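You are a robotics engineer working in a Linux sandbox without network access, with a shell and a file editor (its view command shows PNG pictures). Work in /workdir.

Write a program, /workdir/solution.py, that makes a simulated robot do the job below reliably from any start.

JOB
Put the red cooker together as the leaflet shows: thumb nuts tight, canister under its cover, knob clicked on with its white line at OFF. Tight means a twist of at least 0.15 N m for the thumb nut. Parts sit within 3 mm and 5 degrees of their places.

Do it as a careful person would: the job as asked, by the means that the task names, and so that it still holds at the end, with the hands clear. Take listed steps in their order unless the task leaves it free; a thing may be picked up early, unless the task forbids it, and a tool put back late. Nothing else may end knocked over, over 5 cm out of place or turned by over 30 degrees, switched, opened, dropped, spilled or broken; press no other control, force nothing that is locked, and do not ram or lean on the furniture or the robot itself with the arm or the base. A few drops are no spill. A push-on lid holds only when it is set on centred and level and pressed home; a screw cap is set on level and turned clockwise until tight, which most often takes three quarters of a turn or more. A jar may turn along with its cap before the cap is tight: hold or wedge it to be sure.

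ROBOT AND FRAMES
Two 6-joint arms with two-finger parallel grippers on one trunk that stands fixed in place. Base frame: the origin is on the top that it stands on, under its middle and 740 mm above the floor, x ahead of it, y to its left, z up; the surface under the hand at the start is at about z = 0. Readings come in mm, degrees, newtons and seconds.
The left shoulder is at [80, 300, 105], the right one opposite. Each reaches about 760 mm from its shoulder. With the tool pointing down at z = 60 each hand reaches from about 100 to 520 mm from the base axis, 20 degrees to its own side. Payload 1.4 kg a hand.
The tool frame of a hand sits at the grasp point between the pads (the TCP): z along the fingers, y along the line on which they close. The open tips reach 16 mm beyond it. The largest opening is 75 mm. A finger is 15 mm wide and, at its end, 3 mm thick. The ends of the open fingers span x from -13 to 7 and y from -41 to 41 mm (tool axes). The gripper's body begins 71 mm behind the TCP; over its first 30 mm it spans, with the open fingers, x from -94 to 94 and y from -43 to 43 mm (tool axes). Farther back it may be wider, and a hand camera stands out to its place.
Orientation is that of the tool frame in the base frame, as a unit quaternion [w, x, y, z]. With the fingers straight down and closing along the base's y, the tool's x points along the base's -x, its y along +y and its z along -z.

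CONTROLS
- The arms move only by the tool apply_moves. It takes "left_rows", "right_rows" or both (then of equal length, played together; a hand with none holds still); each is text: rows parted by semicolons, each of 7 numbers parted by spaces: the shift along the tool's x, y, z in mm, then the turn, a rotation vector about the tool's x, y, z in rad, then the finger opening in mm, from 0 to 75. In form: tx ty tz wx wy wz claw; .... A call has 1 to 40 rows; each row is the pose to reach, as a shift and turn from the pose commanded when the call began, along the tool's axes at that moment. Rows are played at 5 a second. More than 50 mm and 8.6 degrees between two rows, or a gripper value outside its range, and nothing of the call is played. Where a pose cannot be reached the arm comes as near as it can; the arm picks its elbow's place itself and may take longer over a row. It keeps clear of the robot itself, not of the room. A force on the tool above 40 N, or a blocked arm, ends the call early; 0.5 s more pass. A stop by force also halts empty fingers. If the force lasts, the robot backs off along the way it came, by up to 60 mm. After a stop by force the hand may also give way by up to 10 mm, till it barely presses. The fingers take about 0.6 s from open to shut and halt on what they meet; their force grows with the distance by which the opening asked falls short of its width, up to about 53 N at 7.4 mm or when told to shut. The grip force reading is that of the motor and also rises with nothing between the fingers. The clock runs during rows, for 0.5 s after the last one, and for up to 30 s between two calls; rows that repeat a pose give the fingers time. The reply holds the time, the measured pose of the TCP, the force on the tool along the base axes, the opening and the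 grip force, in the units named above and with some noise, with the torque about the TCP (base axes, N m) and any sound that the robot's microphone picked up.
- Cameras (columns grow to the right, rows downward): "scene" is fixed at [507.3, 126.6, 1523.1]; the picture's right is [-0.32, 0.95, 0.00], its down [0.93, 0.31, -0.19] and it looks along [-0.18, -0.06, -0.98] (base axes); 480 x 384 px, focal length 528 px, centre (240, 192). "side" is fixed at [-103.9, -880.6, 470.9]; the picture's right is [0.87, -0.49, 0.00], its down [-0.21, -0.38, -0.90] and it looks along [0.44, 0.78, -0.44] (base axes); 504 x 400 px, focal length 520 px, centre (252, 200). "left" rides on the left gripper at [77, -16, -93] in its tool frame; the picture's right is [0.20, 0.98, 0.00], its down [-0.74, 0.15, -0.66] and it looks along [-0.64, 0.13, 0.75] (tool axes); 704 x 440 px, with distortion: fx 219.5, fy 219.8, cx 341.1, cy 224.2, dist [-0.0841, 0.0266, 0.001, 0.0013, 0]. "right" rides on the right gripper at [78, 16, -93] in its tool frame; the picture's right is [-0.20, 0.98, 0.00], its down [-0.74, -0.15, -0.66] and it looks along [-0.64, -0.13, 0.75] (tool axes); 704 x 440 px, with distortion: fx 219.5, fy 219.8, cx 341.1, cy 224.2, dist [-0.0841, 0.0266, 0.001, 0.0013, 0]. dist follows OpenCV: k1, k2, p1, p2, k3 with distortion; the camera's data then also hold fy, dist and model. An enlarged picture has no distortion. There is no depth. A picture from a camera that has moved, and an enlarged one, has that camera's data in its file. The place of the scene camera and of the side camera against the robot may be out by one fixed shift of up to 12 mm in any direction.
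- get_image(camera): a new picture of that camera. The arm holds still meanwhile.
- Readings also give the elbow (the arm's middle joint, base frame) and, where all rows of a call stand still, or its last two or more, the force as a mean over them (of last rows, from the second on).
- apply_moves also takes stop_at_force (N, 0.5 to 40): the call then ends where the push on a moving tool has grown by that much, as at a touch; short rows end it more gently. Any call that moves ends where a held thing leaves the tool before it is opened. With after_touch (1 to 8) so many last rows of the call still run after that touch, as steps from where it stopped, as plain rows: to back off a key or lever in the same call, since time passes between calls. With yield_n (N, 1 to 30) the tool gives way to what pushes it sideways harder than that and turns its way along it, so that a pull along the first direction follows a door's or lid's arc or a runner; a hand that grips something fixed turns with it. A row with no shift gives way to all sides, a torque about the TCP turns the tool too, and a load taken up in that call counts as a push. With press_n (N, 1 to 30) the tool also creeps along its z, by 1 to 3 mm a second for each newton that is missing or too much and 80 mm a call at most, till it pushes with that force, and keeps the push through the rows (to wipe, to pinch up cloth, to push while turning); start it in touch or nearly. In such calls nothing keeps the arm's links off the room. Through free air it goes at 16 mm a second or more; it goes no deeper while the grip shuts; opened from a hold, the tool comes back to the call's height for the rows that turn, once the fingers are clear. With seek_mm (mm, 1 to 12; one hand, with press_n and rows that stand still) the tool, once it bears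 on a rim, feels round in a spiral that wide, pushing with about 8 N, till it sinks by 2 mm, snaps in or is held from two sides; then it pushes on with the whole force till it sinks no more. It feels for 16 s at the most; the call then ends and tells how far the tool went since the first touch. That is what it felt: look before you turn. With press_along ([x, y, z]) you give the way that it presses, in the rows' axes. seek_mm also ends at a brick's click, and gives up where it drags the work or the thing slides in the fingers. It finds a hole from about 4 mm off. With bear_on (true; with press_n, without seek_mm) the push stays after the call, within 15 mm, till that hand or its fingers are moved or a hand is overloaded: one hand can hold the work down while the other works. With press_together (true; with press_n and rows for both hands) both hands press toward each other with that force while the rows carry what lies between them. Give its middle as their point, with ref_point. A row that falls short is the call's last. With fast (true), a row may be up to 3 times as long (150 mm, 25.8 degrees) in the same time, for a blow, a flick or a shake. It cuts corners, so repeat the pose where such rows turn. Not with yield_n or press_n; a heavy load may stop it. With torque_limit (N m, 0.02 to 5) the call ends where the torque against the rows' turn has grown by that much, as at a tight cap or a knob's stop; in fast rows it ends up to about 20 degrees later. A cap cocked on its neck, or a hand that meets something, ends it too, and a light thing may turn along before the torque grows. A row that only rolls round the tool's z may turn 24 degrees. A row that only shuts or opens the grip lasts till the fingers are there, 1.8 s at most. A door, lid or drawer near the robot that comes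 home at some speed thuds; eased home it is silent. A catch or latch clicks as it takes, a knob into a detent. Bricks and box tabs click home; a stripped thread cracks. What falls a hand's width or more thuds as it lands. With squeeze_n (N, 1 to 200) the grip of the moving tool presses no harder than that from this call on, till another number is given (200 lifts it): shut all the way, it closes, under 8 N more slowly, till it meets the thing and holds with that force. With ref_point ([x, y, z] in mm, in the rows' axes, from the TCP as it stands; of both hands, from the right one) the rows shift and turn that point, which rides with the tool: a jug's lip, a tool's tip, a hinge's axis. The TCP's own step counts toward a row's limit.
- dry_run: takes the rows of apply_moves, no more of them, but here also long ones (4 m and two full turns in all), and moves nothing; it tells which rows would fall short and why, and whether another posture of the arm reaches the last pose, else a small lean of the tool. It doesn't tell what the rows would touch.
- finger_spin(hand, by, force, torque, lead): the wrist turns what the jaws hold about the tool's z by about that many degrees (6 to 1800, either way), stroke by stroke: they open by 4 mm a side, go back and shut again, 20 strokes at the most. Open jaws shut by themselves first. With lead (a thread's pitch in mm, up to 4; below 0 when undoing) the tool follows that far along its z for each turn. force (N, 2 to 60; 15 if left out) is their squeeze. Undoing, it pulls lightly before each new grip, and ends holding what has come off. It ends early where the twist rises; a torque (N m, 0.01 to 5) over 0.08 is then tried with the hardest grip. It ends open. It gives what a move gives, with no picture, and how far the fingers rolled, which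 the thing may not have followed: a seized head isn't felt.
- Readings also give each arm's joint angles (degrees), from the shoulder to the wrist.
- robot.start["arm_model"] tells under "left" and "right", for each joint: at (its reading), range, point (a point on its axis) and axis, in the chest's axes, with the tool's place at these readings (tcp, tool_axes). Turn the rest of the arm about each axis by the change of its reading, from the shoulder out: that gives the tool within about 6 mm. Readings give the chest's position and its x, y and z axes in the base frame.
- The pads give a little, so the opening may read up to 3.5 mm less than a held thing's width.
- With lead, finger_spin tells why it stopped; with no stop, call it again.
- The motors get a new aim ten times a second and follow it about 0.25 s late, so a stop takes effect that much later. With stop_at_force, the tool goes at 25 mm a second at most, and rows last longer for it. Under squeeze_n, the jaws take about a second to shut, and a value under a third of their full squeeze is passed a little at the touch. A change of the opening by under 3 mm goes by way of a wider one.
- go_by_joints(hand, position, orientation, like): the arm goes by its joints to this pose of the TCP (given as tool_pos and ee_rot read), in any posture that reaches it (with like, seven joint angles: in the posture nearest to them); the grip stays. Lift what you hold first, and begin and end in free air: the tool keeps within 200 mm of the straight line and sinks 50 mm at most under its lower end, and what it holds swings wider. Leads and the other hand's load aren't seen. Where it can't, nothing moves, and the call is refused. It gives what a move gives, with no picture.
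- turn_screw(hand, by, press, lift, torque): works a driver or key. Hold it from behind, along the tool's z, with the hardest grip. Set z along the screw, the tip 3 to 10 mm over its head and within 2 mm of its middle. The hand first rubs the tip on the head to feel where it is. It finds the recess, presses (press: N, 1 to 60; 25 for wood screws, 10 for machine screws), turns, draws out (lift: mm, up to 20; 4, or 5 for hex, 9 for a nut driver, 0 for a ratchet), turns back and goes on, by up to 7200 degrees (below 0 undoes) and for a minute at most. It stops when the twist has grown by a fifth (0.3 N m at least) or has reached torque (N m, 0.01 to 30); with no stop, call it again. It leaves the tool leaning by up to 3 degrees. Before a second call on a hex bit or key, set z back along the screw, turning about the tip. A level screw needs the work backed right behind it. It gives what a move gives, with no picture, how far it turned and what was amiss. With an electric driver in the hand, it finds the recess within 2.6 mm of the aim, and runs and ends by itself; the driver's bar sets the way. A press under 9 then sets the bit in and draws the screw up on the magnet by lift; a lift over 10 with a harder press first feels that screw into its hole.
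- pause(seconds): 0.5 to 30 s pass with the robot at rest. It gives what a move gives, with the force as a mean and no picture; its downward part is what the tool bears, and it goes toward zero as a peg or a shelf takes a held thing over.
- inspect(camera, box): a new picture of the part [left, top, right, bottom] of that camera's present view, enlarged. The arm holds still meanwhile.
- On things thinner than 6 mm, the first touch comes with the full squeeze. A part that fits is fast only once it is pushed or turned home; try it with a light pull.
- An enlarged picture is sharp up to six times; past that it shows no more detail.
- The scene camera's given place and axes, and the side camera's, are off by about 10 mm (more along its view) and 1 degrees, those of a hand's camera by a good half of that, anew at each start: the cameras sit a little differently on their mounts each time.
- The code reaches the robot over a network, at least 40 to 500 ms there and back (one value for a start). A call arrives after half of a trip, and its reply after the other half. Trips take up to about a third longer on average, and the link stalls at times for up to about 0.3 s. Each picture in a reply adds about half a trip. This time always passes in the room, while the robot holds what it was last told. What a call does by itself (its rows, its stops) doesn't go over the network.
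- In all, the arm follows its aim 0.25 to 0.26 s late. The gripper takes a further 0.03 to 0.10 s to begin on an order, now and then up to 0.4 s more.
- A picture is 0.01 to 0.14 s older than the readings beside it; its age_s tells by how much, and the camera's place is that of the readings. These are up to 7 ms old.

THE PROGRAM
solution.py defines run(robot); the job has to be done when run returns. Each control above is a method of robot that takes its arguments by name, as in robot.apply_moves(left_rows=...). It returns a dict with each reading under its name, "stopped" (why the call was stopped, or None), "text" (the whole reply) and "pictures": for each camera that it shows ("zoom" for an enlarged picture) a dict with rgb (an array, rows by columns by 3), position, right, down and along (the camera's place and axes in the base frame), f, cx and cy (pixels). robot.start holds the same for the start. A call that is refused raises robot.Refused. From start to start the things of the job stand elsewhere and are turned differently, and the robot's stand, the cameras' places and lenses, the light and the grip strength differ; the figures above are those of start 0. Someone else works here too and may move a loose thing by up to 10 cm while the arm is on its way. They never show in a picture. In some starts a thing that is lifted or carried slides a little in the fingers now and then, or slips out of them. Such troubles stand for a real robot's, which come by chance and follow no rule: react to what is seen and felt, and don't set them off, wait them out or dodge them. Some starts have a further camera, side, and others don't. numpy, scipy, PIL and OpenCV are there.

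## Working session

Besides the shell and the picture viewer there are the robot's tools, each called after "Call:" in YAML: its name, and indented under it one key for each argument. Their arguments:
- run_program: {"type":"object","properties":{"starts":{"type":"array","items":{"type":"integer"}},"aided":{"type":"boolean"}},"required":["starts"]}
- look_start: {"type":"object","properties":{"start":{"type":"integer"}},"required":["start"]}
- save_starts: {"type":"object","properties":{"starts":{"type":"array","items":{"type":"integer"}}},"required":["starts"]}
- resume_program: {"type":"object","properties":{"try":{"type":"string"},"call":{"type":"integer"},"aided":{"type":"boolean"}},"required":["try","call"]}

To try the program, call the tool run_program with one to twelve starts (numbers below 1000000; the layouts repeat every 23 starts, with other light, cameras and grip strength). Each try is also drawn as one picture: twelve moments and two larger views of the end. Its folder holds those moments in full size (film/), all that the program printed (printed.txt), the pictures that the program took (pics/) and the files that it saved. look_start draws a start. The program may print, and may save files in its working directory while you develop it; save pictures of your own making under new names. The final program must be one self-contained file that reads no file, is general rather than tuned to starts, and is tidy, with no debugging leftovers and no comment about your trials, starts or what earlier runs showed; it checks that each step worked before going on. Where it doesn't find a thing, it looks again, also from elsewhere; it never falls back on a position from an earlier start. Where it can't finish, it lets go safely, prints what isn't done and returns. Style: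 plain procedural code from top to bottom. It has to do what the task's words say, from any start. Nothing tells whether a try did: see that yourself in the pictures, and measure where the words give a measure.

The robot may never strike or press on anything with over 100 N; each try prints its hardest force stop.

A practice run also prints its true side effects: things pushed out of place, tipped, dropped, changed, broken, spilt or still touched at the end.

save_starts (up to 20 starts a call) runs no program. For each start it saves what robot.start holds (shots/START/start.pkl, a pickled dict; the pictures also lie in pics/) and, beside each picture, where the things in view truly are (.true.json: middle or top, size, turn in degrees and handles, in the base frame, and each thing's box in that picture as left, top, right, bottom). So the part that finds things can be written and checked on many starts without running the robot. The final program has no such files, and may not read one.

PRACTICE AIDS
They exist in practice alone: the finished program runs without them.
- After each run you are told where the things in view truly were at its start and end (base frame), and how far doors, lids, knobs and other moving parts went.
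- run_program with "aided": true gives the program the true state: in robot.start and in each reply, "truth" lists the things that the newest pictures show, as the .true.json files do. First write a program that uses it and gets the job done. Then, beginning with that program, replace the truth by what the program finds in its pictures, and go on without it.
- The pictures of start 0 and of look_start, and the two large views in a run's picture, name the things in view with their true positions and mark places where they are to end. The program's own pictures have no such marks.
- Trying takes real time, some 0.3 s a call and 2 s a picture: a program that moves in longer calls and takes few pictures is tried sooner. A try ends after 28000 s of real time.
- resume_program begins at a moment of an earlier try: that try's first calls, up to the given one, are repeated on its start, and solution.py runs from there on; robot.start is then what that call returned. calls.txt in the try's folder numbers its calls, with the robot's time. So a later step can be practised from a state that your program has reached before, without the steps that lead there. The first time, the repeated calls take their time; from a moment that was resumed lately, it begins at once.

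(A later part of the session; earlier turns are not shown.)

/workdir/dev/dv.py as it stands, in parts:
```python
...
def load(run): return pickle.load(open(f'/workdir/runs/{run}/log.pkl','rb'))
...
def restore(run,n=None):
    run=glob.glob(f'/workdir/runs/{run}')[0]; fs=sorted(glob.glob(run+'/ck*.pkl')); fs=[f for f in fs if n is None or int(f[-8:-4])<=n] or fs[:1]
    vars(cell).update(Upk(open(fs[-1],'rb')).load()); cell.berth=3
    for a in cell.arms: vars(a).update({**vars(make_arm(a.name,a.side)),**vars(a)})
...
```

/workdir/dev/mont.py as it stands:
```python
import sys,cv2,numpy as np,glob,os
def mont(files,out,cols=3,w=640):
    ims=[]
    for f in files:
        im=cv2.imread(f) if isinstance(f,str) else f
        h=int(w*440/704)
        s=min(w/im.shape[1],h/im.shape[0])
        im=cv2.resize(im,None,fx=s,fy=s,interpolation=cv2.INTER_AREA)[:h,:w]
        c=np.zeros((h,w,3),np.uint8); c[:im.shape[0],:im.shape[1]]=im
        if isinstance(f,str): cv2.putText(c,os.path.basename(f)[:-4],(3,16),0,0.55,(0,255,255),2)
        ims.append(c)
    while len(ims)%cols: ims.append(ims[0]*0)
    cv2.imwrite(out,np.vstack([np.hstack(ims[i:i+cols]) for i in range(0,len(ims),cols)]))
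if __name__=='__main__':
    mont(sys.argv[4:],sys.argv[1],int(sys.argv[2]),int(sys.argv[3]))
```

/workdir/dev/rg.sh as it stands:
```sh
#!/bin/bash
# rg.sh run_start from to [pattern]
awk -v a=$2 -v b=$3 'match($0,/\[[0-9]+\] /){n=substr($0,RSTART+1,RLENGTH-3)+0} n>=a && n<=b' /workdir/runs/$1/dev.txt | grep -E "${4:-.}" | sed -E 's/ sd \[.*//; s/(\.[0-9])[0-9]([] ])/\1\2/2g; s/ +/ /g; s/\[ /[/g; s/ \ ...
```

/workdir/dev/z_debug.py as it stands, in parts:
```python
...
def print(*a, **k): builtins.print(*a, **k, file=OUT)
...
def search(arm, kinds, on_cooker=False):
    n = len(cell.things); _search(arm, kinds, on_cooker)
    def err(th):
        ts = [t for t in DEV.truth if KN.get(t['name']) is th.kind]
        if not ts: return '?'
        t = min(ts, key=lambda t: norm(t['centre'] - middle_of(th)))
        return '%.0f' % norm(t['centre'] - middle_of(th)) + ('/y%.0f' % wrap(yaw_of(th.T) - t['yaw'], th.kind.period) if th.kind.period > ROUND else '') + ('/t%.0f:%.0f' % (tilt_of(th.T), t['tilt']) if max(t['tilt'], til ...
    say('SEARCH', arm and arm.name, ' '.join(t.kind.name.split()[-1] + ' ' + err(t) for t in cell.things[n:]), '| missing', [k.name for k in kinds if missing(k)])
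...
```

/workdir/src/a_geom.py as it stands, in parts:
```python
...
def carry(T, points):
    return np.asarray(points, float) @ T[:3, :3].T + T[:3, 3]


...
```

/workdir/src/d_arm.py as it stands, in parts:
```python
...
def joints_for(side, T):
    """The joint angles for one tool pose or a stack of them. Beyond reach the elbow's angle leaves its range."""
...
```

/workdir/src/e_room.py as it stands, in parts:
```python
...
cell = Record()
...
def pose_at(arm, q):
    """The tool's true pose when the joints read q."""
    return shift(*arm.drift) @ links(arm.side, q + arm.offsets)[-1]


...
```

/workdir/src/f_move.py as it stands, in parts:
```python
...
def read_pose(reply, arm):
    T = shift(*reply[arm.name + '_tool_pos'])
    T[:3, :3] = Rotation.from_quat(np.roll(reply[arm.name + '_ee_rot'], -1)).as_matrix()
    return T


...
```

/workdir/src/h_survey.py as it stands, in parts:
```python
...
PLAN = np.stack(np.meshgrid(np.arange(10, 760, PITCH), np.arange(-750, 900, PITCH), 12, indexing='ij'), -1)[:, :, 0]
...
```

```bash
cd /workdir/dev && cat > tr.py <<'E'
import re,glob,sys,numpy as np
for f in sorted(sum([glob.glob(f'/workdir/runs/{a}*/dev.txt') for a in sys.argv[1:]],[])):
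    cur=None; out=[]
    def flush():
        if cur and len(out)>1: print(f.split('/')[-2][-2:],cur,' '.join(out)[:230])
    sunk=False
    for l in open(f):
        if 'PLAN' in l:
            flush(); out=[]; m=re.search(r'\[(\d+)\] PLAN \w+ (\w+) (\w).*lean (\S+) w (\S+)',l); cur='%s@%s%s l%s w%s'%(m[2],m[1],m[3],m[4],m[5]); sunk=False
        if 'swoop' in l: sunk=True
        if 'off_seat' in l and sunk:
            v=[float(x) for x in re.findall(r'\[(.*?)\]',l)[2].split()]; out.append('(%.1f %.1f)'%tuple(v[:2])); sunk=False
    flush()
E
python3 tr.py 026 023 | sort -k2,2.3
```

```text
25 cap@504l l5 w58 (3.1 0.8) (-2.0 -0.5)
28 cap@515l l10 w58 (-1.7 2.8) (3.1 1.3)
47 canister@849l l20 w50 (0.3 -1.8) (-1.0 -2.0)
51 canister@744l l15 w50 (0.3 -0.1) (1.1 -1.1) (0.0 -2.3)
51 knob@613r l20 w11.6 (2.0 -2.1) (-1.1 0.8) (-1.5 0.3) (-3.1 1.1) (-0.4 -1.8) (0.9 -0.6)
54 knob@598r l25 w11.6 (-1.4 0.1) (0.2 -0.2)
25 nut@300l l25 w26 (-1.2 2.0) (-1.8 0.9) (-3.2 0.9) (-0.5 2.6) (-0.5 -0.0)
28 nut@277r l20 w26 (-1.8 1.6) (0.8 0.9)
30 nut@117l l35 w26 (2.0 -0.9) (-0.2 1.3)
30 nut@284l l15 w26 (-0.5 3.3) (-0.8 -0.8) (-1.7 -0.5) (-0.6 1.1)
37 nut@244r l20 w26 (-1.6 -2.2) (-0.1 -1.2)
46 nut@176r l25 w26 (-0.3 2.5) (-0.7 1.4) (0.3 -0.3)
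47 nut@148l l10 w26 (-0.8 0.6) (0.7 -0.8)
47 nut@281l l5 w26 (-1.8 -0.1) (-0.5 0.8) (-0.6 1.1) (0.5 2.1) (0.0 -0.7)
51 nut@215r l20 w26 (-1.5 1.5) (-0.5 -0.7)
53 nut@323l l10 w26 (-0.6 2.0) (0.5 2.7) (-1.2 0.7) (0.0 3.0) (-0.4 -1.1) (0.9 0.8)
58 nut@128r l20 w26 (0.1 2.0) (-1.1 0.5)
60 nut@253r l20 w26 (-1.8 0.6) (-1.4 1.6) (-1.4 2.1) (-1.5 2.1) (-0.6 -0.7) (0.6 2.6) (-1.5 3.5) (-3.0 0.1) (0.6 2.2) (0.5 1.0)
63 nut@126r l35 w26 (1.7 2.6) (-0.3 0.8)
63 nut@331l l5 w26 (0.3 0.7) (1.1 -0.9)
65 nut@157l l5 w26 (0.3 -0.3) (-2.6 -0.4) (-3.4 1.8) (-1.8 2.5) (-1.6 -0.9) (-0.6 1.0)
65 nut@351l l15 w26 (-2.9 0.0) (-0.9 1.0)
67 nut@341l l10 w26 (-0.6 1.8) (1.2 0.7)
58 pan@82l l0 w2 (2.5 1.0) (0.9 -0.2)
23 prong@1067r l25 w5.9 (-0.7 -0.1) (-0.3 -2.2) (-3.4 -1.4) (1.4 -0.6) (1.1 0.8) (2.5 -0.7) (-4.2 1.3) (-0.6 -1.4) (4.6 -0.6) (1.6 -1.7) (-6.4 -0.4) (7.2 -0.5) (0.2 1.3) (2.0 -1.7)
23 prong@1318r l30 w5.9 (-4.7 -3.1) (-1.5 -14.8) (-5.0 -3.3) (-1.8 -2.8) (0.3 -3.4) (2.5 -1.7) (-3.4 -1.5) (-1.4 -2.0) (-0.6 -2.0) (2.3 -1.9) (-9.5 -3.3) (8.8 -2.5) (-2.9 -2.0) (-2.1 -13.0)
23 prong@546r l20 w56.0 (-0.1 0.7) (-0.1 -2.1)
23 prong@650r l20 w56.0 (0.3 -0.1) (-0.2 -2.0)
23 prong@819r l20 w56.0 (1.9 -1.1) (-0.5 -1.1) (-3.0 -1.3) (2.2 -0.2) (0.2 -3.7) (3.1 -1.1) (-3.8 -0.9) (-0.2 -4.0) (4.2 0.1) (2.8 -3.2) (-6.9 -1.8) (8.0 -1.6) (-0.6 0.2) (-1.7 -13.0)
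25 prong@1143l l30 w56.0 (1.4 -2.9) (-2.8 5.0)
25 prong@642r l15 w5.9 (-0.8 -5.5) (4.6 -2.9) (-2.7 -2.5) (0.3 -0.9) (0.1 -3.5) (2.9 -0.1) (-5.1 -0.9) (-2.8 -2.0) (3.5 -1.2) (1.4 -2.6) (-4.2 -1.4) (7.4 -1.6) (-0.5 4.0) (2.1 -3.1)
25 prong@865r l15 w56.0 (0.9 6.2) (0.2 -8.6) (-4.0 -3.9) (0.7 -18.2) (0.7 -10.0) (3.3 -7.7) (-4.4 -13.5) (-2.8 -11.2) (2.2 -14.4) (2.4 -19.3) (-4.4 -4.4) (5.9 -3.6) (-4.5 -4.6) (1.7 -4.5)
30 prong@809l l5 w56.0 (-0.1 -2.8) (-2.2 -0.7) (-5.4 -3.0) (0.2 2.4) (-0.8 -2.9) (1.9 0.2) (-5.9 -0.9) (2.0 3.3) (1.5 -3.5)
47 prong@622l l15 w56.0 (-0.9 0.4) (-1.2 0.3) (-2.9 -0.2) (-0.3 2.2) (0.1 -2.1)
48 prong@483r l30 w56.0 (-0.2 0.9) (-0.6 1.2) (-2.4 0.9) (-0.5 2.4) (-0.3 -0.8)
58 prong@531l l20 w5.9 (0.8 2.3) (-0.4 0.4)
58 prong@576r l20 w56.0 (0.2 1.7) (0.2 -1.2) (-2.8 -0.9) (2.6 -1.0) (-0.5 -2.0) (4.2 -1.3) (-2.6 1.5) (-1.1 -3.7) (4.5 0.1) (3.3 -2.0) (-6.3 -0.3) (7.5 -0.5) (0.3 2.8)
58 prong@754l l10 w5.9 (0.5 1.5) (-0.1 0.2)
58 prong@803r l20 w56.0 (1.7 -1.2) (1.8 -1.1) (-1.4 -2.2) (2.4 -0.5) (1.4 -3.6) (3.5 -0.4) (-2.4 1.6) (-1.4 -3.6) (4.7 0.9) (3.5 -3.4) (-5.7 -2.1) (8.0 -1.1) (-0.1 3.4)
58 prong@987r l20 w56.0 (-0.2 -2.4) (0.1 -0.2)
63 prong@561l l25 w5.9 (2.7 2.5) (0.3 -0.3)
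63 prong@608r l25 w56.0 (-0.5 -2.2) (0.3 1.8)
65 prong@560r l35 w56.0 (-0.1 1.3) (0.3 -1.2) (-4.6 0.4) (0.1 1.2)
65 prong@638l l15 w56.0 (1.3 0.2) (-2.0 1.7) (-4.0 0.5) (0.4 1.8) (-1.0 -0.9) (3.9 0.1) (-3.6 1.7) (0.1 -1.4)
65 prong@793l l10 w5.9 (2.5 3.8) (0.8 0.9)
67 prong@549r l35 w56.0 (1.0 -0.8) (0.5 1.1)
67 prong@630l l15 w56.0 (-1.7 1.7) (0.1 -0.8)
67 prong@707l l25 w56.0 (-1.8 0.6) (0.7 -1.3)
```

```bash
cd /workdir && W=220 dev/rg.sh 026_start63 160 301 | grep -v 'look_in_hand\|identify' | head -60;  echo; W=220 dev/rg.sh 026_start53 165 298 | grep -v 'look_in_hand\|identify' | head -60
```

```text
[164] swoop [1.18 -0.0 2.2 0.1 -0.1 -0.0]
[166] sink left 1.9 [4.8, 3.4, 7.4] [-0.48 -0.1]
[167] look_at_cooker 0.66 d [0.8 -0.1 -0.2] a [-0.0 -0.0 -0.1]
[168] off_seat [0.9 5.97 0.2] [-0.3 0.8 5.9 -0.0 -0.2 -0.0] [([461.0, 7.0, 78.0], -153.0, 0)]
[168] strokes (np.int64(30), np.int64(-105))
[170] gap 40 -> 39.8 0.2
[171] look_at 0.75 d [-0.6 0.6 1.6] a [-0.4 -0.9 3.3]
[171] look_at 0.76 d [0.2 -0.2 -0.0] a [-0.3 -0.5 0.0]
[173] look_at 0.75 d [0.4 -0.1 -0.0] a [0.1 -0.3 2.4]
[173] look_at 0.77 d [-0.0 0.3 -0.1] a [0.2 -0.4 -0.0]
0.03 0.0 0.0 0.0 [186] gap 40 -> 40.3 0.1
[187] look_at 0.77 d [0.7 2.3 -1.7] a [-0.4 -0.9 -3.9]
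[187] look_at 0.77 d [0.1 -0.2 -0.0] a [-0.2 -0.6 0.]
[189] look_at 0.74 d [1.2 0.9 -1.1] a [0.1 -0.4 2.2]
[189] look_at 0.77 d [-0.0 0.4 -0.1] a [0.2 -0.5 -0.1]
0.04 0.1 0.0 0.0 [202] gap 40 -> 40.3 0.0
[203] look_at 0.77 d [2.4 2.0 -0.3] a [-0.3 -0.9 -2.8]
[203] look_at 0.77 d [0.1 -0.1 -0.0] a [-0.2 -0.6 -0.]
[205] look_at 0.76 d [2.5 1.9 -0.7] a [0.1 -0.3 3.6]
[205] look_at 0.77 d [-0.0 0.2 -0.0] a [0.2 -0.5 0.0]
0.06 0.0 0.0 0.0 [218] gap 40 -> 40.5 0.1
[219] look_at 0.74 d [4.0 3.1 -1.3] a [-0.4 -0.8 0.]
[219] look_at 0.75 d [0.0 -0.0 0.0] a [-0.2 -0.5 -0.]
[221] look_at 0.75 d [3.5 4.0 -1.1] a [0.1 -0.3 -0.2]
[221] look_at 0.76 d [-0.0 0.0 0.] a [0.2 -0.5 0.0]
0.06 0.0 0.0 0.0 [237] gap 40 -> 40.0 0.0
[238] look_at 0.10 d [-1.8 5.0 -2.0] a [0.5 2.6 0.]
[238] look_at 0.11 d [-0.3 0.5 -0.0] a [-0.2 0.1 -0.]
[238] SETBACK the thumb nut is not where it was
Setback: the thumb nut is not where it was.
[240] gap 48.0 -> 48.0 0.0
[243] follow_cooker 0.22 d [6.5 5.8 0.4] a [0.4 -0.2 0.3]
[243] follow_cooker 0.60 d [17.2 16.4 0.9] a [0.4 -0.5 28.]
[252] SEARCH None | missing ['thumb nut']
[254] SEARCH None nut 4 | missing []
[254] off_seat [0.6 0.5 0.] [-0.13 0.5 0.5 0. 0. 85.6] [([487.0, 32.0, 74.0], -140.0, 0)]
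[254] PLAN thumb nut left cost 0.7 from [490.24 32.0 63.5] tilt 0 to [490.2 32.0 63.] seated True lean 25 w 26 t=1077 cpu=144
[256] look_at_cooker 0.65 d [-1.2 1.8 -2.3] a [-0.7 0.6 0.5]
[257] look_at 0.67 d [-1.7 2.2 1.2] a [0.5 -0.3 0.0]
[257] look_at 0.67 d [0. -0.0 0.0] a [0.2 -0.2 -0.0]
[257] off_seat [0.88 4.3 1.2] [-0.3 -0.5 4.1 0.6 -1.0 59.5] [([487.0, 32.0, 74.0], -140.0, 0)]
[260] look_at 0.67 d [0.1 -1.6 0.9] a [0.0 -0.3 0.0]
[260] look_at 0.67 d [0.0 0. 0.0] a [0.1 -0.5 -0.]
[263] sink left -0.8 [7.8, -3.8, 0.8] [0.29 -0.4]
[264] gap 0 -> 25.1 53.8
[264] strokes (np.int64(45), np.int64(-60))
[266] gap 40 -> 40.5 0.1
[267] look_at 0.70 d [0.8 1.9 -0.5] a [1.0 -1.2 -0.]
[267] look_at 0.70 d [0.0 -0.0 0.0] a [0.2 -0.5 -0.0]
[269] look_at 0.72 d [-0.6 0.7 -1.3] a [-0.5 -1.2 -0.0]
[269] look_at 0.72 d [0.0 0.0 0.0] a [0.2 -0.5 0.0]
0.07 0.1 0.0 0.1 [282] gap 40 -> 40.7 0.0
[283] look_at 0.70 d [-0.1 -0.3 -2.2] a [0.9 -1.1 0.0]
[283] look_at 0.71 d [0.0 -0.0 0.0] a [0.1 -0.4 -0.0]
[285] look_at 0.69 d [0.1 -0.0 -1.0] a [-0.4 -1.1 0.]
[285] look_at 0.69 d [0.0 0.0 0.0] a [0.3 -0.5 0.0]
0.07 0.0 0.1 0.2 0.3 [298] gap 40 -> 40.0 0.0
[300] look_at_cooker 0.67 d [-2.4 -0.5 1.7] a [0.3 -1.0 -0.5]
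[301] sits 0.70 d [1.0 -0.8 0.0] a [0.1 -0.1 -0.]
[301] sits 0.70 d [1.2 -0.7 -0.0] a [0.2 -0.3 -0.0]

[165] look_at_cooker 0.62 d [-0.3 -0.4 -1.2] a [0.0 0.1 0.3]
[166] off_seat [0.98 6. 0.1] [0.7 0.6 5.9 0.0 -0.1 -0.2] [([339.0, 337.0, 78.0], 131.0, 0)]
[166] strokes (np.int64(75), np.int64(-75))
[168] gap 40 -> 40.3 0.0
[169] look_at 0.78 d [0.5 -0.7 0.9] a [0.4 -0.7 -0.7]
[169] look_at 0.79 d [0.0 0.0 0.] a [0.3 -0.1 0.]
[171] look_at 0.79 d [-2.2 -1.4 1.2] a [0.5 0.2 2.1]
[171] look_at 0.80 d [-0.2 0.1 -0.0] a [0.8 -0.1 -0.0]
0.02 0.0 0.0 0.0 [185] gap 40 -> 40.1 0.1
[186] look_at 0.71 d [-1.9 -1.0 -1.1] a [0.4 -0.7 -0.1]
[186] look_at 0.72 d [0.0 0.0 0.] a [0.2 -0.1 0.]
[188] look_at 0.77 d [-2.8 0.4 -1.0] a [0.6 0.1 2.7]
[188] look_at 0.78 d [-0.1 0.2 -0.0] a [0.8 -0.2 0.1]
0.01 0.0 0.1 0.0 [201] gap 40 -> 40.3 0.0
[202] look_at 0.73 d [-1. -0.7 -1.2] a [0.4 -0.7 -0.3]
[202] look_at 0.73 d [0.0 0.0 -0.] a [0.2 -0.1 0.]
[204] look_at 0.70 d [-0.9 -0.8 -1.0] a [0.7 0.0 -2.5]
[204] look_at 0.76 d [-0.2 0.5 -0.1] a [0.9 -0.1 0.0]
0.03 0.0 0.0 0.1 [217] gap 40 -> 40.6 0.1
[218] look_at 0.71 d [-2.3 -0.1 -1.2] a [0.4 -0.7 2.4]
[218] look_at 0.71 d [0.0 -0.0 -0.0] a [0.2 -0.1 0.0]
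[220] look_at 0.74 d [-2.5 -0.7 -1.1] a [0.6 0.2 -2.3]
[220] look_at 0.74 d [-0.1 -0.0 -0.] a [0.9 -0.1 -0.0]
0.05 0.0 0.0 0.0 [233] gap 40 -> 40.3 0.1
[234] look_at 0.72 d [-3.1 -0.6 -1.3] a [0.3 -0.7 0.0]
[234] look_at 0.72 d [0.0 0.0 0.0] a [0.2 -0.1 0.0]
[236] look_at 0.78 d [-3.1 -0.0 -1.1] a [0.5 0.3 -0.0]
[236] look_at 0.78 d [-0.1 -0.0 0.0] a [0.8 -0.0 -0.]
0.10 0.0 0.0 0.0 [249] gap 40 -> 40.3 0.0
[250] look_at 0.76 d [-3.6 0.1 -1.0] a [0.4 -0.7 0.0]
[250] look_at 0.76 d [-0.0 0.0 0.0] a [0.2 -0.1 -0.0]
[252] look_at 0.77 d [-4.3 -1.0 -1.1] a [0.6 0.2 -0.0]
[252] look_at 0.77 d [-0.1 -0.0 0.0] a [0.9 -0.1 -0.0]
0.17 0.2 0.1 0.2 0.2 0.2 0.2 0.2 0.2 0.2 0.2 0.3 [266] gap 40 -> 39.8 0.1
[268] look_at_cooker 0.46 d [-6.4 0.8 -1.6] a [1.0 -0.2 1.5]
[269] sits 0.03 d [0.4 0.0 0.1] a [0.0 0.0 -0.]
[269] sits 0.74 d [-7.6 -3.7 2.9] a [-1.1 0.5 -0.0]
[269] off_seat [8.46 3.2 1.3] [-8.5 0.7 2.9 -1.1 0.5 -0.0] [([326.0, 335.0, 72.0], 104.0, 0)]
[269] SETBACK the thumb nut does not sit in its place
Setback: the thumb nut does not sit in its place.
[271] gap 47.8 -> 47.8 0.1
[274] follow_cooker 0.57 d [-0.0 -4.2 1.5] a [1.2 -0.7 0.6]
[274] follow_cooker 0.57 d [-0.0 -4.2 1.5] a [1.3 -0.5 20.6]
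[275] SEARCH None | missing []
[276] SEARCH None | missing []
[276] off_seat [8.52 -0.3 0.6] [5.2 -6.8 -0.5 -0.3 0.7 119.9] [([326.0, 335.0, 72.0], 104.0, 0)]
[276] PLAN thumb nut left cost 0.0 from [331.57 340.2 63.] tilt 0 to [331.5 340.2 63.] seated True lean 10 w 26 t=1178 cpu=138
[278] look_at_cooker 0.71 d [-6.1 -5.4 -0.7] a [-0.1 0.2 0.7]
[279] look_at 0.68 d [-5.7 -4.4 -0.8] a [0.7 0.0 0.1]
[279] look_at 0.68 d [-0. -0.0 -0.0] a [0.2 0.0 -0.]
[279] off_seat [0.93 -0.1 0.0] [-0.8 0.4 -0.1 -0.0 -0.0 104.4] [([326.0, 335.0, 72.0], 104.0, 0)]
[282] look_at 0.71 d [0.2 0.5 -0.2] a [0.4 -0. 0.]
[282] look_at 0.72 d [-0.0 -0.0 0.0] a [0.2 0.0 -0.]
[285] sink left 0.1 [-0.2, 0.1, 2.0] [-0.14 -0.9]
[286] gap 0 -> 25.2 58.9
[286] strokes (np.int64(75), np.int64(-75))
[288] gap 40 -> 40.1 0.1
[289] look_at 0.69 d [1.0 -1.9 -0.1] a [0.1 -0.3 -0.1]
[289] look_at 0.69 d [-0.0 0.0 0.0] a [0.1 -0. 0.0]
[291] look_at 0.72 d [-0.3 -0.6 0.3] a [0.2 0.2 0.0]
```

```bash
cd /workdir/dev && cat > p15.py <<'E'
from dv import *
run,a,b,k=sys.argv[1],int(sys.argv[2]),int(sys.argv[3]),int(sys.argv[4])
L=pickle.load(open(f'/workdir/runs/{run}/log.pkl','rb')); restore(run,a); arm=cell.arms[k]; tr=None
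for e in L:
    if e[1]!='fit' and e[3].get('truth'): tr=[(t['centre'][:2],t['yaw']) for t in e[3]['truth'] if t['name']=='thumb nut' and t['centre'][2]>60]
    if a<=e[0]<=b and e[1]=='apply_moves':
        r=e[3]; q=joints_for(arm.side,read_pose(r,arm)); p=carry(pose_at(arm,q),[-1,0,9.5])
        print(e[0],p.round(1),q.round(),'F',np.round(r[arm.name+'_force']),'gap %.0f'%r[arm.name+'_finger_gap'],'sag',e[4][k][1][:3],tr or ''); tr=None
E
python3 p15.py 026_start63 169 237 1 | sed -E 's/ +/ /g'
```

```text
169 [465.7 6.1 84.2] [ 44. 53. 35. 82. 123. 75.] F [-0. 0. 2.] gap 25 sag [-0.1 -0.01 -0.26] [([462.0, 8.0], 103.0)]
170 [465.8 5.6 84.5] [ 44. 53. 36. 82. 123. 75.] F [1. 1. 1.] gap 40 sag [-0.1 -0.01 -0.26] [([462.0, 8.0], 103.0)]
172 [466.6 8. 85.1] [ 29. 48. 45. 74. 56. -66.] F [-10. -4. -4.] gap 40 sag [-0.1 -0.01 -0.26] [([462.0, 7.0], 137.0)]
174 [463.9 6.7 81.4] [ 30. 48. 46. 73. 56. -66.] F [4. 1. 2.] gap 40 sag [-0.08 -0.14 0.5 ] [([462.0, 7.0], 137.0)]
175 [462.6 7.4 81.7] [ 30. 46. 49. 71. 56. -64.] F [8. 3. 5.] gap 25 sag [-0.08 -0.14 0.5 ] [([462.0, 7.0], 136.0)]
176 [462.6 8.3 81.8] [ 44. 54. 35. 83. 122. 76.] F [-6. -8. -4.] gap 25 sag [-0.08 -0.14 0.5 ] [([462.0, 8.0], 8.0)]
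177 [465.1 5.5 81.7] [ 30. 48. 46. 74. 57. -66.] F [-5. -2. -1.] gap 40 sag [-0.08 -0.14 0.5 ] [([462.0, 8.0], 46.0)]
178 [462.5 7.4 81.6] [ 30. 46. 49. 71. 57. -64.] F [8. 4. 7.] gap 25 sag [ 0.05 -0.12 0.5 ] [([462.0, 8.0], 45.0)]
179 [461.7 9.6 82. ] [ 44. 54. 35. 82. 122. 76.] F [-7. -8. -4.] gap 25 sag [ 0.05 -0.12 0.5 ] [([462.0, 8.0], -80.0)]
180 [466.1 6.3 81.4] [ 30. 48. 46. 73. 57. -66.] F [-9. -4. -2.] gap 40 sag [ 0.05 -0.12 0.5 ] [([462.0, 8.0], -49.0)]
181 [462.7 7.6 81.3] [ 30. 46. 49. 70. 56. -64.] F [8. 3. 5.] gap 25 sag [ 0.15 -0.31 0.81] [([462.0, 8.0], -50.0)]
182 [462.1 9.8 82.3] [ 44. 53. 36. 82. 123. 76.] F [-6. -9. -2.] gap 26 sag [ 0.15 -0.31 0.81] [([463.0, 8.0], 180.0)]
183 [463.9 6.9 81.2] [ 30. 48. 46. 73. 57. -66.] F [-11. -3. -4.] gap 40 sag [ 0.15 -0.31 0.81] [([462.0, 8.0], -154.0)]
184 [463.5 7.6 81.5] [ 30. 47. 49. 71. 57. -64.] F [9. 4. 7.] gap 25 sag [ 0.11 -0.31 0.77] [([462.0, 8.0], -155.0)]
185 [463. 10.1 82.6] [ 44. 54. 35. 82. 123. 76.] F [-3. -7. -3.] gap 25 sag [ 0.11 -0.31 0.77] [([463.0, 9.0], 73.0)]
186 [461.4 8.5 84. ] [ 44. 54. 34. 84. 123. 77.] F [-7. -8. -2.] gap 40 sag [ 0.11 -0.31 0.77] [([463.0, 9.0], 73.0)]
188 [464.2 7.3 81.1] [ 30. 48. 46. 73. 57. -65.] F [ 0. -1. 1.] gap 40 sag [ 0.11 -0.31 0.77] [([463.0, 9.0], 98.0)]
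190 [464.6 7.4 80.3] [ 30. 48. 46. 73. 57. -66.] F [-10. -4. -3.] gap 40 sag [ 0.05 -0.39 0.85] [([463.0, 9.0], 98.0)]
191 [464.4 8.2 80.8] [ 30. 47. 48. 71. 57. -64.] F [9. 3. 5.] gap 25 sag [ 0.05 -0.39 0.85] [([463.0, 9.0], 96.0)]
192 [464.8 10.7 81.1] [ 44. 55. 34. 83. 123. 75.] F [-5. -8. -0.] gap 26 sag [ 0.05 -0.39 0.85] [([464.0, 10.0], -36.0)]
193 [466. 7.4 81.3] [ 30. 49. 45. 74. 57. -66.] F [-7. -4. -2.] gap 40 sag [ 0.05 -0.39 0.85] [([464.0, 10.0], -16.0)]
194 [464.9 9. 81.2] [ 30. 47. 48. 71. 57. -64.] F [8. 2. 6.] gap 25 sag [ 0.11 -0.3 0.87] [([464.0, 10.0], -17.0)]
195 [463.7 11.1 82.1] [ 44. 55. 32. 84. 123. 76.] F [-6. -7. -1.] gap 25 sag [ 0.11 -0.3 0.87] [([464.0, 10.0], -146.0)]
196 [464.5 7.4 79. ] [ 30. 48. 47. 72. 57. -65.] F [-11. -4. -3.] gap 40 sag [ 0.11 -0.3 0.87] [([464.0, 10.0], -111.0)]
197 [465.4 8.2 79.6] [ 30. 47. 49. 71. 57. -64.] F [3. 1. 2.] gap 25 sag [ 0.09 -0.27 0.61] [([464.0, 10.0], -112.0)]
198 [465.4 13. 80.7] [ 44. 56. 31. 84. 123. 76.] F [4. 2. 3.] gap 26 sag [ 0.09 -0.27 0.61] [([466.0, 11.0], 116.0)]
199 [466.4 7.2 80. ] [ 30. 49. 45. 73. 57. -66.] F [-10. -4. -2.] gap 40 sag [ 0.09 -0.27 0.61] [([466.0, 11.0], 140.0)]
200 [466.1 9. 80.3] [ 30. 47. 48. 71. 57. -64.] F [9. 4. 5.] gap 25 sag [ 0.18 -0.34 0.7 ] [([465.0, 11.0], 139.0)]
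201 [463.4 13.7 81.4] [ 44. 55. 32. 83. 123. 76.] F [-6. -8. -0.] gap 25 sag [ 0.18 -0.34 0.7 ] [([466.0, 11.0], 12.0)]
202 [463.6 13.5 81.6] [ 44. 55. 32. 84. 123. 76.] F [ 0. -1. -0.] gap 40 sag [ 0.18 -0.34 0.7 ] [([466.0, 11.0], 12.0)]
204 [465.1 8.9 80.8] [ 30. 48. 46. 73. 57. -65.] F [-9. -4. -2.] gap 40 sag [ 0.18 -0.34 0.7 ] [([465.0, 11.0], 39.0)]
206 [468. 9.3 80.2] [ 30. 50. 44. 74. 57. -66.] F [-10. -4. -4.] gap 40 sag [ 0.07 -0.32 0.75] [([465.0, 11.0], 39.0)]
207 [466.8 9.9 80.5] [ 30. 48. 47. 71. 57. -64.] F [7. 3. 7.] gap 25 sag [ 0.07 -0.32 0.75] [([465.0, 11.0], 38.0)]
208 [467.5 13.8 81.5] [ 44. 58. 27. 86. 123. 76.] F [-5. -8. -3.] gap 26 sag [ 0.07 -0.32 0.75] [([468.0, 13.0], -93.0)]
209 [468.3 9.2 79.2] [ 30. 50. 43. 74. 57. -66.] F [-11. -5. -3.] gap 40 sag [ 0.07 -0.32 0.75] [([467.0, 13.0], -72.0)]
210 [468. 11.1 79.7] [ 30. 48. 46. 71. 57. -64.] F [9. 4. 6.] gap 25 sag [ 0.13 -0.28 0.67] [([467.0, 12.0], -74.0)]
211 [467. 15.3 80.1] [ 44. 58. 28. 86. 123. 76.] F [-5. -8. 0.] gap 25 sag [ 0.13 -0.28 0.67] [([468.0, 13.0], 161.0)]
212 [469.4 10.1 79.6] [ 30. 51. 42. 75. 57. -66.] F [2. 2. 2.] gap 40 sag [ 0.13 -0.28 0.67] [([468.0, 13.0], -168.0)]
213 [468.6 11.9 79.7] [ 30. 48. 47. 71. 57. -64.] F [9. 4. 4.] gap 25 sag [ 0.17 -0.42 0.96] [([468.0, 13.0], -170.0)]
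214 [468.2 16.1 80.8] [ 44. 58. 28. 85. 123. 76.] F [-4. -7. -3.] gap 26 sag [ 0.17 -0.42 0.96] [([470.0, 15.0], 61.0)]
215 [467.8 10.5 79.8] [ 30. 50. 42. 75. 57. -65.] F [-10. -4. -3.] gap 41 sag [ 0.17 -0.42 0.96] [([470.0, 15.0], 104.0)]
216 [470.2 12.1 80.1] [ 30. 48. 47. 70. 57. -63.] F [8. 4. 5.] gap 25 sag [ 0.1 -0.38 0.97] [([469.0, 14.0], 102.0)]
217 [468.1 16. 81.1] [ 44. 57. 28. 85. 123. 76.] F [-5. -7. -3.] gap 25 sag [ 0.1 -0.38 0.97] [([469.0, 14.0], -25.0)]
218 [468.5 15.9 81.4] [ 44. 57. 28. 85. 123. 76.] F [-0. -1. 0.] gap 40 sag [ 0.1 -0.38 0.97] [([469.0, 14.0], -25.0)]
220 [468.3 9.2 78.7] [ 30. 50. 43. 74. 57. -66.] F [-4. -1. -0.] gap 40 sag [ 0.1 -0.38 0.97] [([469.0, 14.0], 16.0)]
222 [471.3 13.2 78.3] [ 30. 52. 39. 76. 57. -66.] F [-10. -5. -2.] gap 40 sag [ 0.15 -0.41 0.91] [([469.0, 14.0], 16.0)]
223 [470.2 14.3 78.7] [ 30. 50. 43. 73. 57. -64.] F [9. 4. 5.] gap 25 sag [ 0.15 -0.41 0.91] [([469.0, 14.0], 14.0)]
224 [482.6 29.7 81.1] [ 44. 63. 18. 86. 122. 75.] F [-0. -3. -4.] gap 25 sag [ 0.15 -0.41 0.91] [([483.0, 29.0], -110.0)]
225 [478.1 16. 79.7] [ 30. 52. 39. 74. 57. -66.] F [-1. -0. 0.] gap 40 sag [ 0.15 -0.41 0.91] [([483.0, 29.0], -51.0)]
226 [475.9 14.4 75.4] [ 30. 52. 41. 74. 57. -66.] F [11. 6. 3.] gap 41 sag [ 0.25 -1.25 2.59] [([483.0, 29.0], -51.0)]
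227 [462.8 10.3 73.7] [ 30. 50. 45. 73. 57. -64.] F [10. 4. 2.] gap 0 sag [ 0.25 -1.25 2.59] [([482.0, 29.0], -77.0)]
228 [469.6 24.8 80.9] [ 44. 62. 20. 88. 122. 76.] F [-7. -4. -0.] gap 0 sag [ 0.25 -1.25 2.59] [([485.0, 31.0], -79.0)]
229 [472.6 10.3 78.3] [ 30. 51. 40. 75. 58. -65.] F [ 0. -0. 2.] gap 40 sag [ 0.25 -1.25 2.59] [([487.0, 32.0], -94.0)]
230 [467.7 9.8 76.5] [ 30. 52. 40. 76. 57. -66.] F [-9. -6. -4.] gap 40 sag [ 0.54 -1. 2.2 ] [([487.0, 32.0], -95.0)]
231 [462.7 12.7 72.4] [ 30. 50. 44. 74. 57. -64.] F [11. 4. 2.] gap 0 sag [ 0.54 -1. 2.2 ] [([487.0, 32.0], -99.0)]
232 [484.8 41.7 89.8] [ 45. 62. 19. 84. 122. 77.] F [-1. 0. 4.] gap 0 sag [ 0.54 -1. 2.2 ] [([487.0, 32.0], -128.0)]
233 [479.7 17.4 79.2] [ 30. 52. 40. 73. 58. -66.] F [-8. -3. -2.] gap 40 sag [ 0.54 -1. 2.2 ] [([487.0, 32.0], -59.0)]
234 [478.2 15.5 76.6] [ 30. 50. 43. 71. 58. -66.] F [12. 5. 4.] gap 40 sag [ 0.61 -2.2 4.43] [([487.0, 32.0], -62.0)]
235 [456.2 9.4 72.7] [ 31. 49. 46. 74. 57. -64.] F [11. 4. 2.] gap 0 sag [ 0.61 -2.2 4.43] [([487.0, 32.0], -122.0)]
236 [478.1 37.9 88.2] [ 45. 61. 20. 85. 122. 76.] F [-5. -2. 3.] gap 0 sag [ 0.61 -2.2 4.43] [([487.0, 32.0], -161.0)]
237 [475.9 31.1 85.5] [ 45. 61. 20. 86. 123. 77.] F [0. 1. 1.] gap 40 sag [ 0.61 -2.2 4.43] [([487.0, 32.0], -142.0)]
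```

```bash
cd /workdir/dev && python3 p15.py 026_start53 217 252 0 | sed -E 's/ +/ /g'
```

```text
217 [335.4 336. 79.7] [-19. -8. 122. 51. 60. -59.] F [-0. -1. 1.] gap 41 sag [ 0.69 -0.99 1.41] [([333.0, 336.0], -168.0)]
219 [333.7 337.6 80.8] [ 6. 10. 105. 80. 125. 115.] F [-4. 1. -2.] gap 41 sag [ 0.69 -0.99 1.41] [([333.0, 336.0], -130.0)]
221 [332. 337.1 79.6] [ 6. 10. 105. 80. 125. 115.] F [ 4. -0. 1.] gap 41 sag [ 0.63 -1.06 1.39] [([333.0, 336.0], -130.0)]
222 [331.3 336.8 79.6] [ 6. 9. 106. 78. 125. 112.] F [ 7. -1. 0.] gap 25 sag [ 0.63 -1.06 1.39] [([333.0, 336.0], -132.0)]
223 [334.5 335.2 79.5] [-19. -8. 123. 50. 60. -57.] F [-3. 0. 5.] gap 25 sag [ 0.63 -1.06 1.39] [([333.0, 336.0], 88.0)]
224 [330.5 336.8 80.4] [ 6. 9. 106. 80. 125. 115.] F [-4. 2. -2.] gap 40 sag [ 0.63 -1.06 1.39] [([333.0, 336.0], 132.0)]
225 [330.8 336.5 80.6] [ 6. 9. 106. 79. 124. 113.] F [ 3. -1. 3.] gap 25 sag [ 0.54 -0.84 1.2 ] [([333.0, 336.0], 131.0)]
226 [333.8 335.9 79. ] [-19. -8. 123. 51. 60. -58.] F [-4. 0. 6.] gap 25 sag [ 0.54 -0.84 1.2 ] [([332.0, 336.0], -14.0)]
227 [332. 337.2 79.4] [ 6. 9. 106. 79. 124. 115.] F [-4. 1. -2.] gap 41 sag [ 0.54 -0.84 1.2 ] [([332.0, 336.0], 23.0)]
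228 [330.7 336. 79.5] [ 6. 8. 107. 78. 124. 112.] F [ 5. -0. 2.] gap 25 sag [ 0.56 -1.04 1.3 ] [([332.0, 336.0], 21.0)]
229 [332.8 335.8 78.9] [-19. -8. 123. 51. 60. -57.] F [-3. 0. 5.] gap 25 sag [ 0.56 -1.04 1.3 ] [([331.0, 336.0], -120.0)]
230 [332.3 337. 79.3] [ 6. 10. 105. 80. 124. 115.] F [-4. 1. -1.] gap 40 sag [ 0.56 -1.04 1.3 ] [([331.0, 336.0], -75.0)]
231 [329.6 336.4 79.8] [ 6. 8. 106. 79. 124. 112.] F [ 6. -2. -0.] gap 25 sag [ 0.54 -1.32 1.47] [([331.0, 336.0], -77.0)]
232 [331.8 335.8 79. ] [-19. -9. 123. 51. 60. -58.] F [-3. 0. 4.] gap 25 sag [ 0.54 -1.32 1.47] [([330.0, 336.0], 140.0)]
233 [332.7 335.8 78.6] [-19. -9. 123. 51. 60. -58.] F [-0. 1. 1.] gap 40 sag [ 0.54 -1.32 1.47] [([330.0, 336.0], 140.0)]
235 [331.5 337.8 80.5] [ 6. 9. 106. 79. 125. 114.] F [-3. -1. -2.] gap 40 sag [ 0.54 -1.32 1.47] [([330.0, 336.0], -175.0)]
237 [329.9 337.9 79.7] [ 6. 9. 106. 79. 124. 114.] F [ 4. -2. 1.] gap 40 sag [ 0.65 -1.26 1.48] [([330.0, 336.0], -175.0)]
238 [328.1 337.4 79.1] [ 6. 8. 107. 78. 124. 112.] F [ 6. -2. 5.] gap 25 sag [ 0.65 -1.26 1.48] [([330.0, 336.0], -178.0)]
239 [331.3 335.6 78. ] [-19. -9. 124. 50. 60. -58.] F [-2. -0. 4.] gap 25 sag [ 0.65 -1.26 1.48] [([330.0, 336.0], 33.0)]
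240 [328.9 337.2 78. ] [ 6. 9. 107. 79. 125. 115.] F [-4. 1. -1.] gap 40 sag [ 0.65 -1.26 1.48] [([330.0, 336.0], 71.0)]
241 [328.1 336.7 78.7] [ 6. 8. 107. 78. 125. 113.] F [ 6. -1. 0.] gap 25 sag [ 0.67 -1.5 1.55] [([330.0, 336.0], 69.0)]
242 [327.8 334.2 77.4] [-19. -9. 124. 51. 60. -58.] F [-4. -2. 3.] gap 26 sag [ 0.67 -1.5 1.55] [([326.0, 335.0], -76.0)]
243 [328.6 338.4 79.9] [ 6. 8. 107. 79. 125. 114.] F [-4. 0. -1.] gap 40 sag [ 0.67 -1.5 1.55] [([326.0, 335.0], -38.0)]
244 [324.8 336.5 79.5] [ 6. 7. 108. 78. 124. 112.] F [ 4. -2. 5.] gap 25 sag [ 0.88 -1.36 1.57] [([326.0, 335.0], -40.0)]
245 [329.3 332.8 77.9] [-19. -9. 124. 51. 60. -58.] F [-4. -1. 7.] gap 25 sag [ 0.88 -1.36 1.57] [([326.0, 335.0], 179.0)]
246 [327.8 336.6 79.2] [ 6. 8. 107. 79. 125. 114.] F [-4. 1. -2.] gap 40 sag [ 0.88 -1.36 1.57] [([326.0, 335.0], -129.0)]
247 [325. 334.8 79.5] [ 6. 7. 108. 79. 124. 112.] F [ 5. -2. 4.] gap 25 sag [ 0.78 -1.19 1.41] [([326.0, 335.0], -129.0)]
248 [331.1 332.2 78.4] [-19. -9. 124. 51. 59. -58.] F [-3. -2. 2.] gap 25 sag [ 0.78 -1.19 1.41] [([326.0, 335.0], 111.0)]
249 [330. 332.5 77.3] [-19. -9. 124. 51. 59. -59.] F [-3. -2. -1.] gap 40 sag [ 0.78 -1.19 1.41] [([326.0, 335.0], 111.0)]
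251 [327.4 335.7 79.5] [ 6. 8. 107. 79. 124. 115.] F [-5. 2. -2.] gap 40 sag [ 0.78 -1.19 1.41] [([326.0, 335.0], 111.0)]
```

```bash
cd /workdir && W=200 dev/rg.sh 026_start67 135 320 | grep -v 'look_in_hand\|identify\|look_at 0.[6-9]' | head -40;  echo; W=200 dev/rg.sh 026_start67 756 802 | grep -v 'identify' | head -70
```

```text
[135] look_at_cooker 0.67 d [0.6 -0.2 1.7] a [-0.1 -0.1 0.0]
[136] look_at_seat 0.06 d [-0.4 0.1 -0.] a [-0. 0. -0.]
[141] swoop [-0.22 1.1 1.1 -0.0 -0.1 -0.0]
[144] sink left 0.6 [7.6, 6.6, 5.1] [-0.52 -0.1]
[145] look_at_cooker 0.66 d [0.2 -0.9 -0.9] a [0.0 0.0 -0.1]
[146] off_seat [1.43 5.8 0.1] [0.8 1.1 5.8 0.0 -0.1 0.3] [([436.0, 131.0, 78.0], 162.0, 0)]
[146] strokes (np.int64(0), np.int64(-60))
[148] gap 40 -> 40.6 0.0
0.11 0.1 0.0 0.0 [164] gap 40 -> 40.6 0.1
0.09 0.0 0.0 0.1 [180] gap 40 -> 40.3 0.0
0.08 0.1 0.0 0.1 [196] gap 40 -> 40.0 0.0
0.05 0.0 0.0 0.1 [212] gap 40 -> 40.0 0.0
0.12 0.0 0.0 0.0 [228] gap 40 -> 40.6 0.0
0.11 0.1 0.1 0.0 [244] gap 40 -> 39.4 0.0
0.07 0.1 0.0 0.0 [260] gap 40 -> 40.0 0.0
0.12 0.1 0.0 0.0 [276] gap 40 -> 40.0 0.1
0.08 0.0 0.0 0.0 [292] gap 40 -> 40.3 0.0
0.09 0.3 0.3 [302] gap 40 -> 40.0 0.1
[304] look_at_cooker 0.69 d [-3.9 0.6 -0.8] a [0.0 0.2 0.0]
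[305] sits 0.73 d [0.6 0.8 -0.0] a [-0.0 -0.0 -0.]
[305] sits 0.74 d [0.7 1.2 -0.2] a [-0.0 -0.2 0.2]
[305] off_seat [1.04 -0.0 0.0] [0.9 -0.3 -0.0 -0.0 -0.0 -0.] [([435.0, 131.0, 72.0], 140.0, 0)]
[305] TRUE [([373.0, 145.0, 42.0], -89.0, 0, {}), ([411.0, -364.0, 9.0], 171.0, 0, {}), ([435.0, 131.0, 72.0], 140.0, 0, {})]
[305] PLAN thumb nut right cost 2.0 from [415.74 -359.8 3.7] tilt 0 to [160. -124.8 4.] seated False lean 10 w 26 t=1130 cpu=138
[310] look_at 0.02 d [-1.0 -0.3 -1.3] a [0.6 0.5 -0.0]
[310] look_at 0.02 d [0.3 -0.1 -0.3] a [0.0 0.0 0.]
[310] SETBACK the thumb nut is not where it was
Setback: the thumb nut is not where it was.
[312] gap 57.0 -> 57.1 0.2
[315] follow_cooker 0.64 d [2.2 0.5 0.7] a [-0.0 -0.0 -0.3]
[315] follow_cooker 0.65 d [2.2 0.6 0.9] a [-0.0 -0.1 19.6]
[317] SEARCH None nut 7 | missing []
[318] SEARCH None | missing []
[318] PLAN thumb nut right cost 2.0 from [329.03 -381.4 3.8] tilt 0 to [160. -124.8 4.] seated False lean 10 w 26 t=1161 cpu=150

[756] sits 0.62 d [0.2 -0.3 0.2] a [0.1 0.0 0.0]
[756] sits 0.64 d [1.7 -0.2 0.2] a [1.7 0.1 0.0]
[756] off_seat [0.44 0.3 0.1] [0.3 0.2 0.2 0.1 0.0 0.0] [([372.0, 125.0, 89.0], -89.0, 0)]
[756] TRUE [([373.0, 145.0, 42.0], -89.0, 0, {}), ([370.0, 258.0, 89.0], 90.0, 0, {}), ([438.0, 193.0, 89.0], 1.0, 0, {}), ([372.0, 125.0, 89.0], -89.0, 0, {}), ([305.0, 191.0, 89.0], -180.0, 0, {})]
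[756] PLAN control knob right cost 1.1 from [282.67 -304.4 4.3] tilt 0 to [283.7 31.9 72.8] seated True lean 10 w 35.8 t=2069 cpu=250
[759] look_at 0.75 d [-4.9 2.3 0.7] a [-0.2 0.7 -0.3]
[759] look_at 0.75 d [-0.0 -0. -0.] a [-0.1 0.4 -0.2]
[762] look_at 0.71 d [-0.2 0.7 -0.1] a [-0.2 0.0 0.0]
[762] look_at 0.71 d [-0.1 -0.0 0.0] a [-0.2 0.3 -0.1]
[765] sink left 0.5 [-0.1, -0.8, 1.6] [0.02 -0.2]
[766] gap 0 -> 35.1 54.1
[768] look_in_hand 0.72 d [0.1 -0.6 0.0] a [0.0 0.3 -0.0]
[768] look_in_hand 0.72 d [0.1 -0.6 0.1] a [0.1 0.4 0.0]
[768] look_in_hand 0.72 d [0.1 -0.6 0.1] a [0.3 0.4 0.0]
[770] look_at_cooker 0.57 d [-0.8 -0.2 1.1] a [-0.3 -0.2 -0.3]
[771] look_in_hand 0.71 d [-0.8 -0.3 0.1] a [0.0 0.4 -0.1]
[771] look_in_hand 0.71 d [-0.9 -0.2 0.2] a [0.0 0.6 -0.2]
[771] look_in_hand 0.71 d [-0.9 -0.2 0.4] a [0.5 0.6 -0.2]
[771] look_at_seat 0.79 d [-0.2 0.4 -0.] a [-0. 0. -0.]
[773] look_at_cooker 0.58 d [-0.9 0.3 0.5] a [0.0 0.1 0.1]
[774] look_in_hand 0.68 d [-0.6 -0.1 0.1] a [0.0 0.4 -0.1]
[774] look_in_hand 0.69 d [-0.8 -0.1 0.2] a [-0.0 0.6 -0.3]
[774] look_in_hand 0.69 d [-0.8 -0.0 0.4] a [0.2 0.6 -0.4]
[774] look_at_seat 0.00 d [-0. -0. 0.] a [-0. 0. 0.]
[777] swoop [0.03 -0.1 -0.8 -0.0 -0.0 0.0]
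[780] sink left 3.5 [3.0, 3.2, 9.0] [-0.47 0.2]
[781] look_at_cooker 0.57 d [0.0 -0.2 -1.2] a [0.0 -0.0 0.]
[782] look_in_hand 0.54 d [-0.7 -0.3 -0.0] a [-0.0 0.3 -0.]
[782] look_in_hand 0.56 d [-0.8 -0.2 0.1] a [-0.0 0.5 -0.1]
[782] look_in_hand 0.57 d [-0.9 -0.2 0.2] a [0.0 0.5 -0.4]
[782] off_seat [1.07 7.7 0.3] [-0.9 -0.6 7.5 0.1 0.3 0.0] [([279.0, 33.0, 96.0], -89.0, 1)]
[789] gap 49.8 -> 49.9 0.0
[791] look_at_cooker 0.60 d [-0.7 0.4 0.7] a [-0.0 -0.0 0.1]
[792] sits 0.04 d [0.1 -0.3 0.3] a [-0.0 0.0 -0.0]
[792] sits 0.32 d [-1.5 4.1 11.2] a [6.0 0.0 0.5]
[792] off_seat [5.06 13.2 6.1] [-4.1 -1.4 11.2 6.0 0.0 0.5] [([273.0, 35.0, 92.0], -95.0, 30)]
[792] SETBACK the control knob does not sit in its place
Setback: the control knob does not sit in its place.
[794] gap 57.9 -> 58.0 0.1
[797] follow_cooker 0.61 d [4.7 0.1 1.0] a [0.7 0.1 -0.3]
[797] follow_cooker 0.62 d [4.7 0.3 1.3] a [0.5 0.2 19.6]
[798] SEARCH None | missing []
[799] SEARCH None | missing []
[799] off_seat [4.96 14.3 5.8] [-4.3 -1.1 12.4 5.8 -0.0 0.5] [([273.0, 35.0, 92.0], -95.0, 30)]
[799] PLAN control knob right cost 0.4 from [280.61 32.5 85.2] tilt 0 to [280.6 32.5 72.8] seated True lean 10 w 11.6 t=2160 cpu=265
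[801] look_at_cooker 0.59 d [2.9 -0.1 0.9] a [-0.2 0.2 -0.0]
[802] look_at 0.58 d [1.5 0.8 -4.2] a [28.1 -9.7 -3.1]
[802] off_seat [8.25 16.8 30.3] [-1.0 -1.3 7.2 28.4 -10.0 -3.1] [([273.0, 35.0, 92.0], -95.0, 30)]
[802] off_seat [7.67 17.6 29.9] [-0.6 -0.9 8.2 28.1 -9.7 -3.1] [([273.0, 35.0, 92.0], -95.0, 30)]
[802] PLAN control knob left cost 1.5 from [282.18 33.3 81.] tilt 30 to [283.1 32.7 72.8] seated True lean 5 w 35.8 t=2170 cpu=267
```

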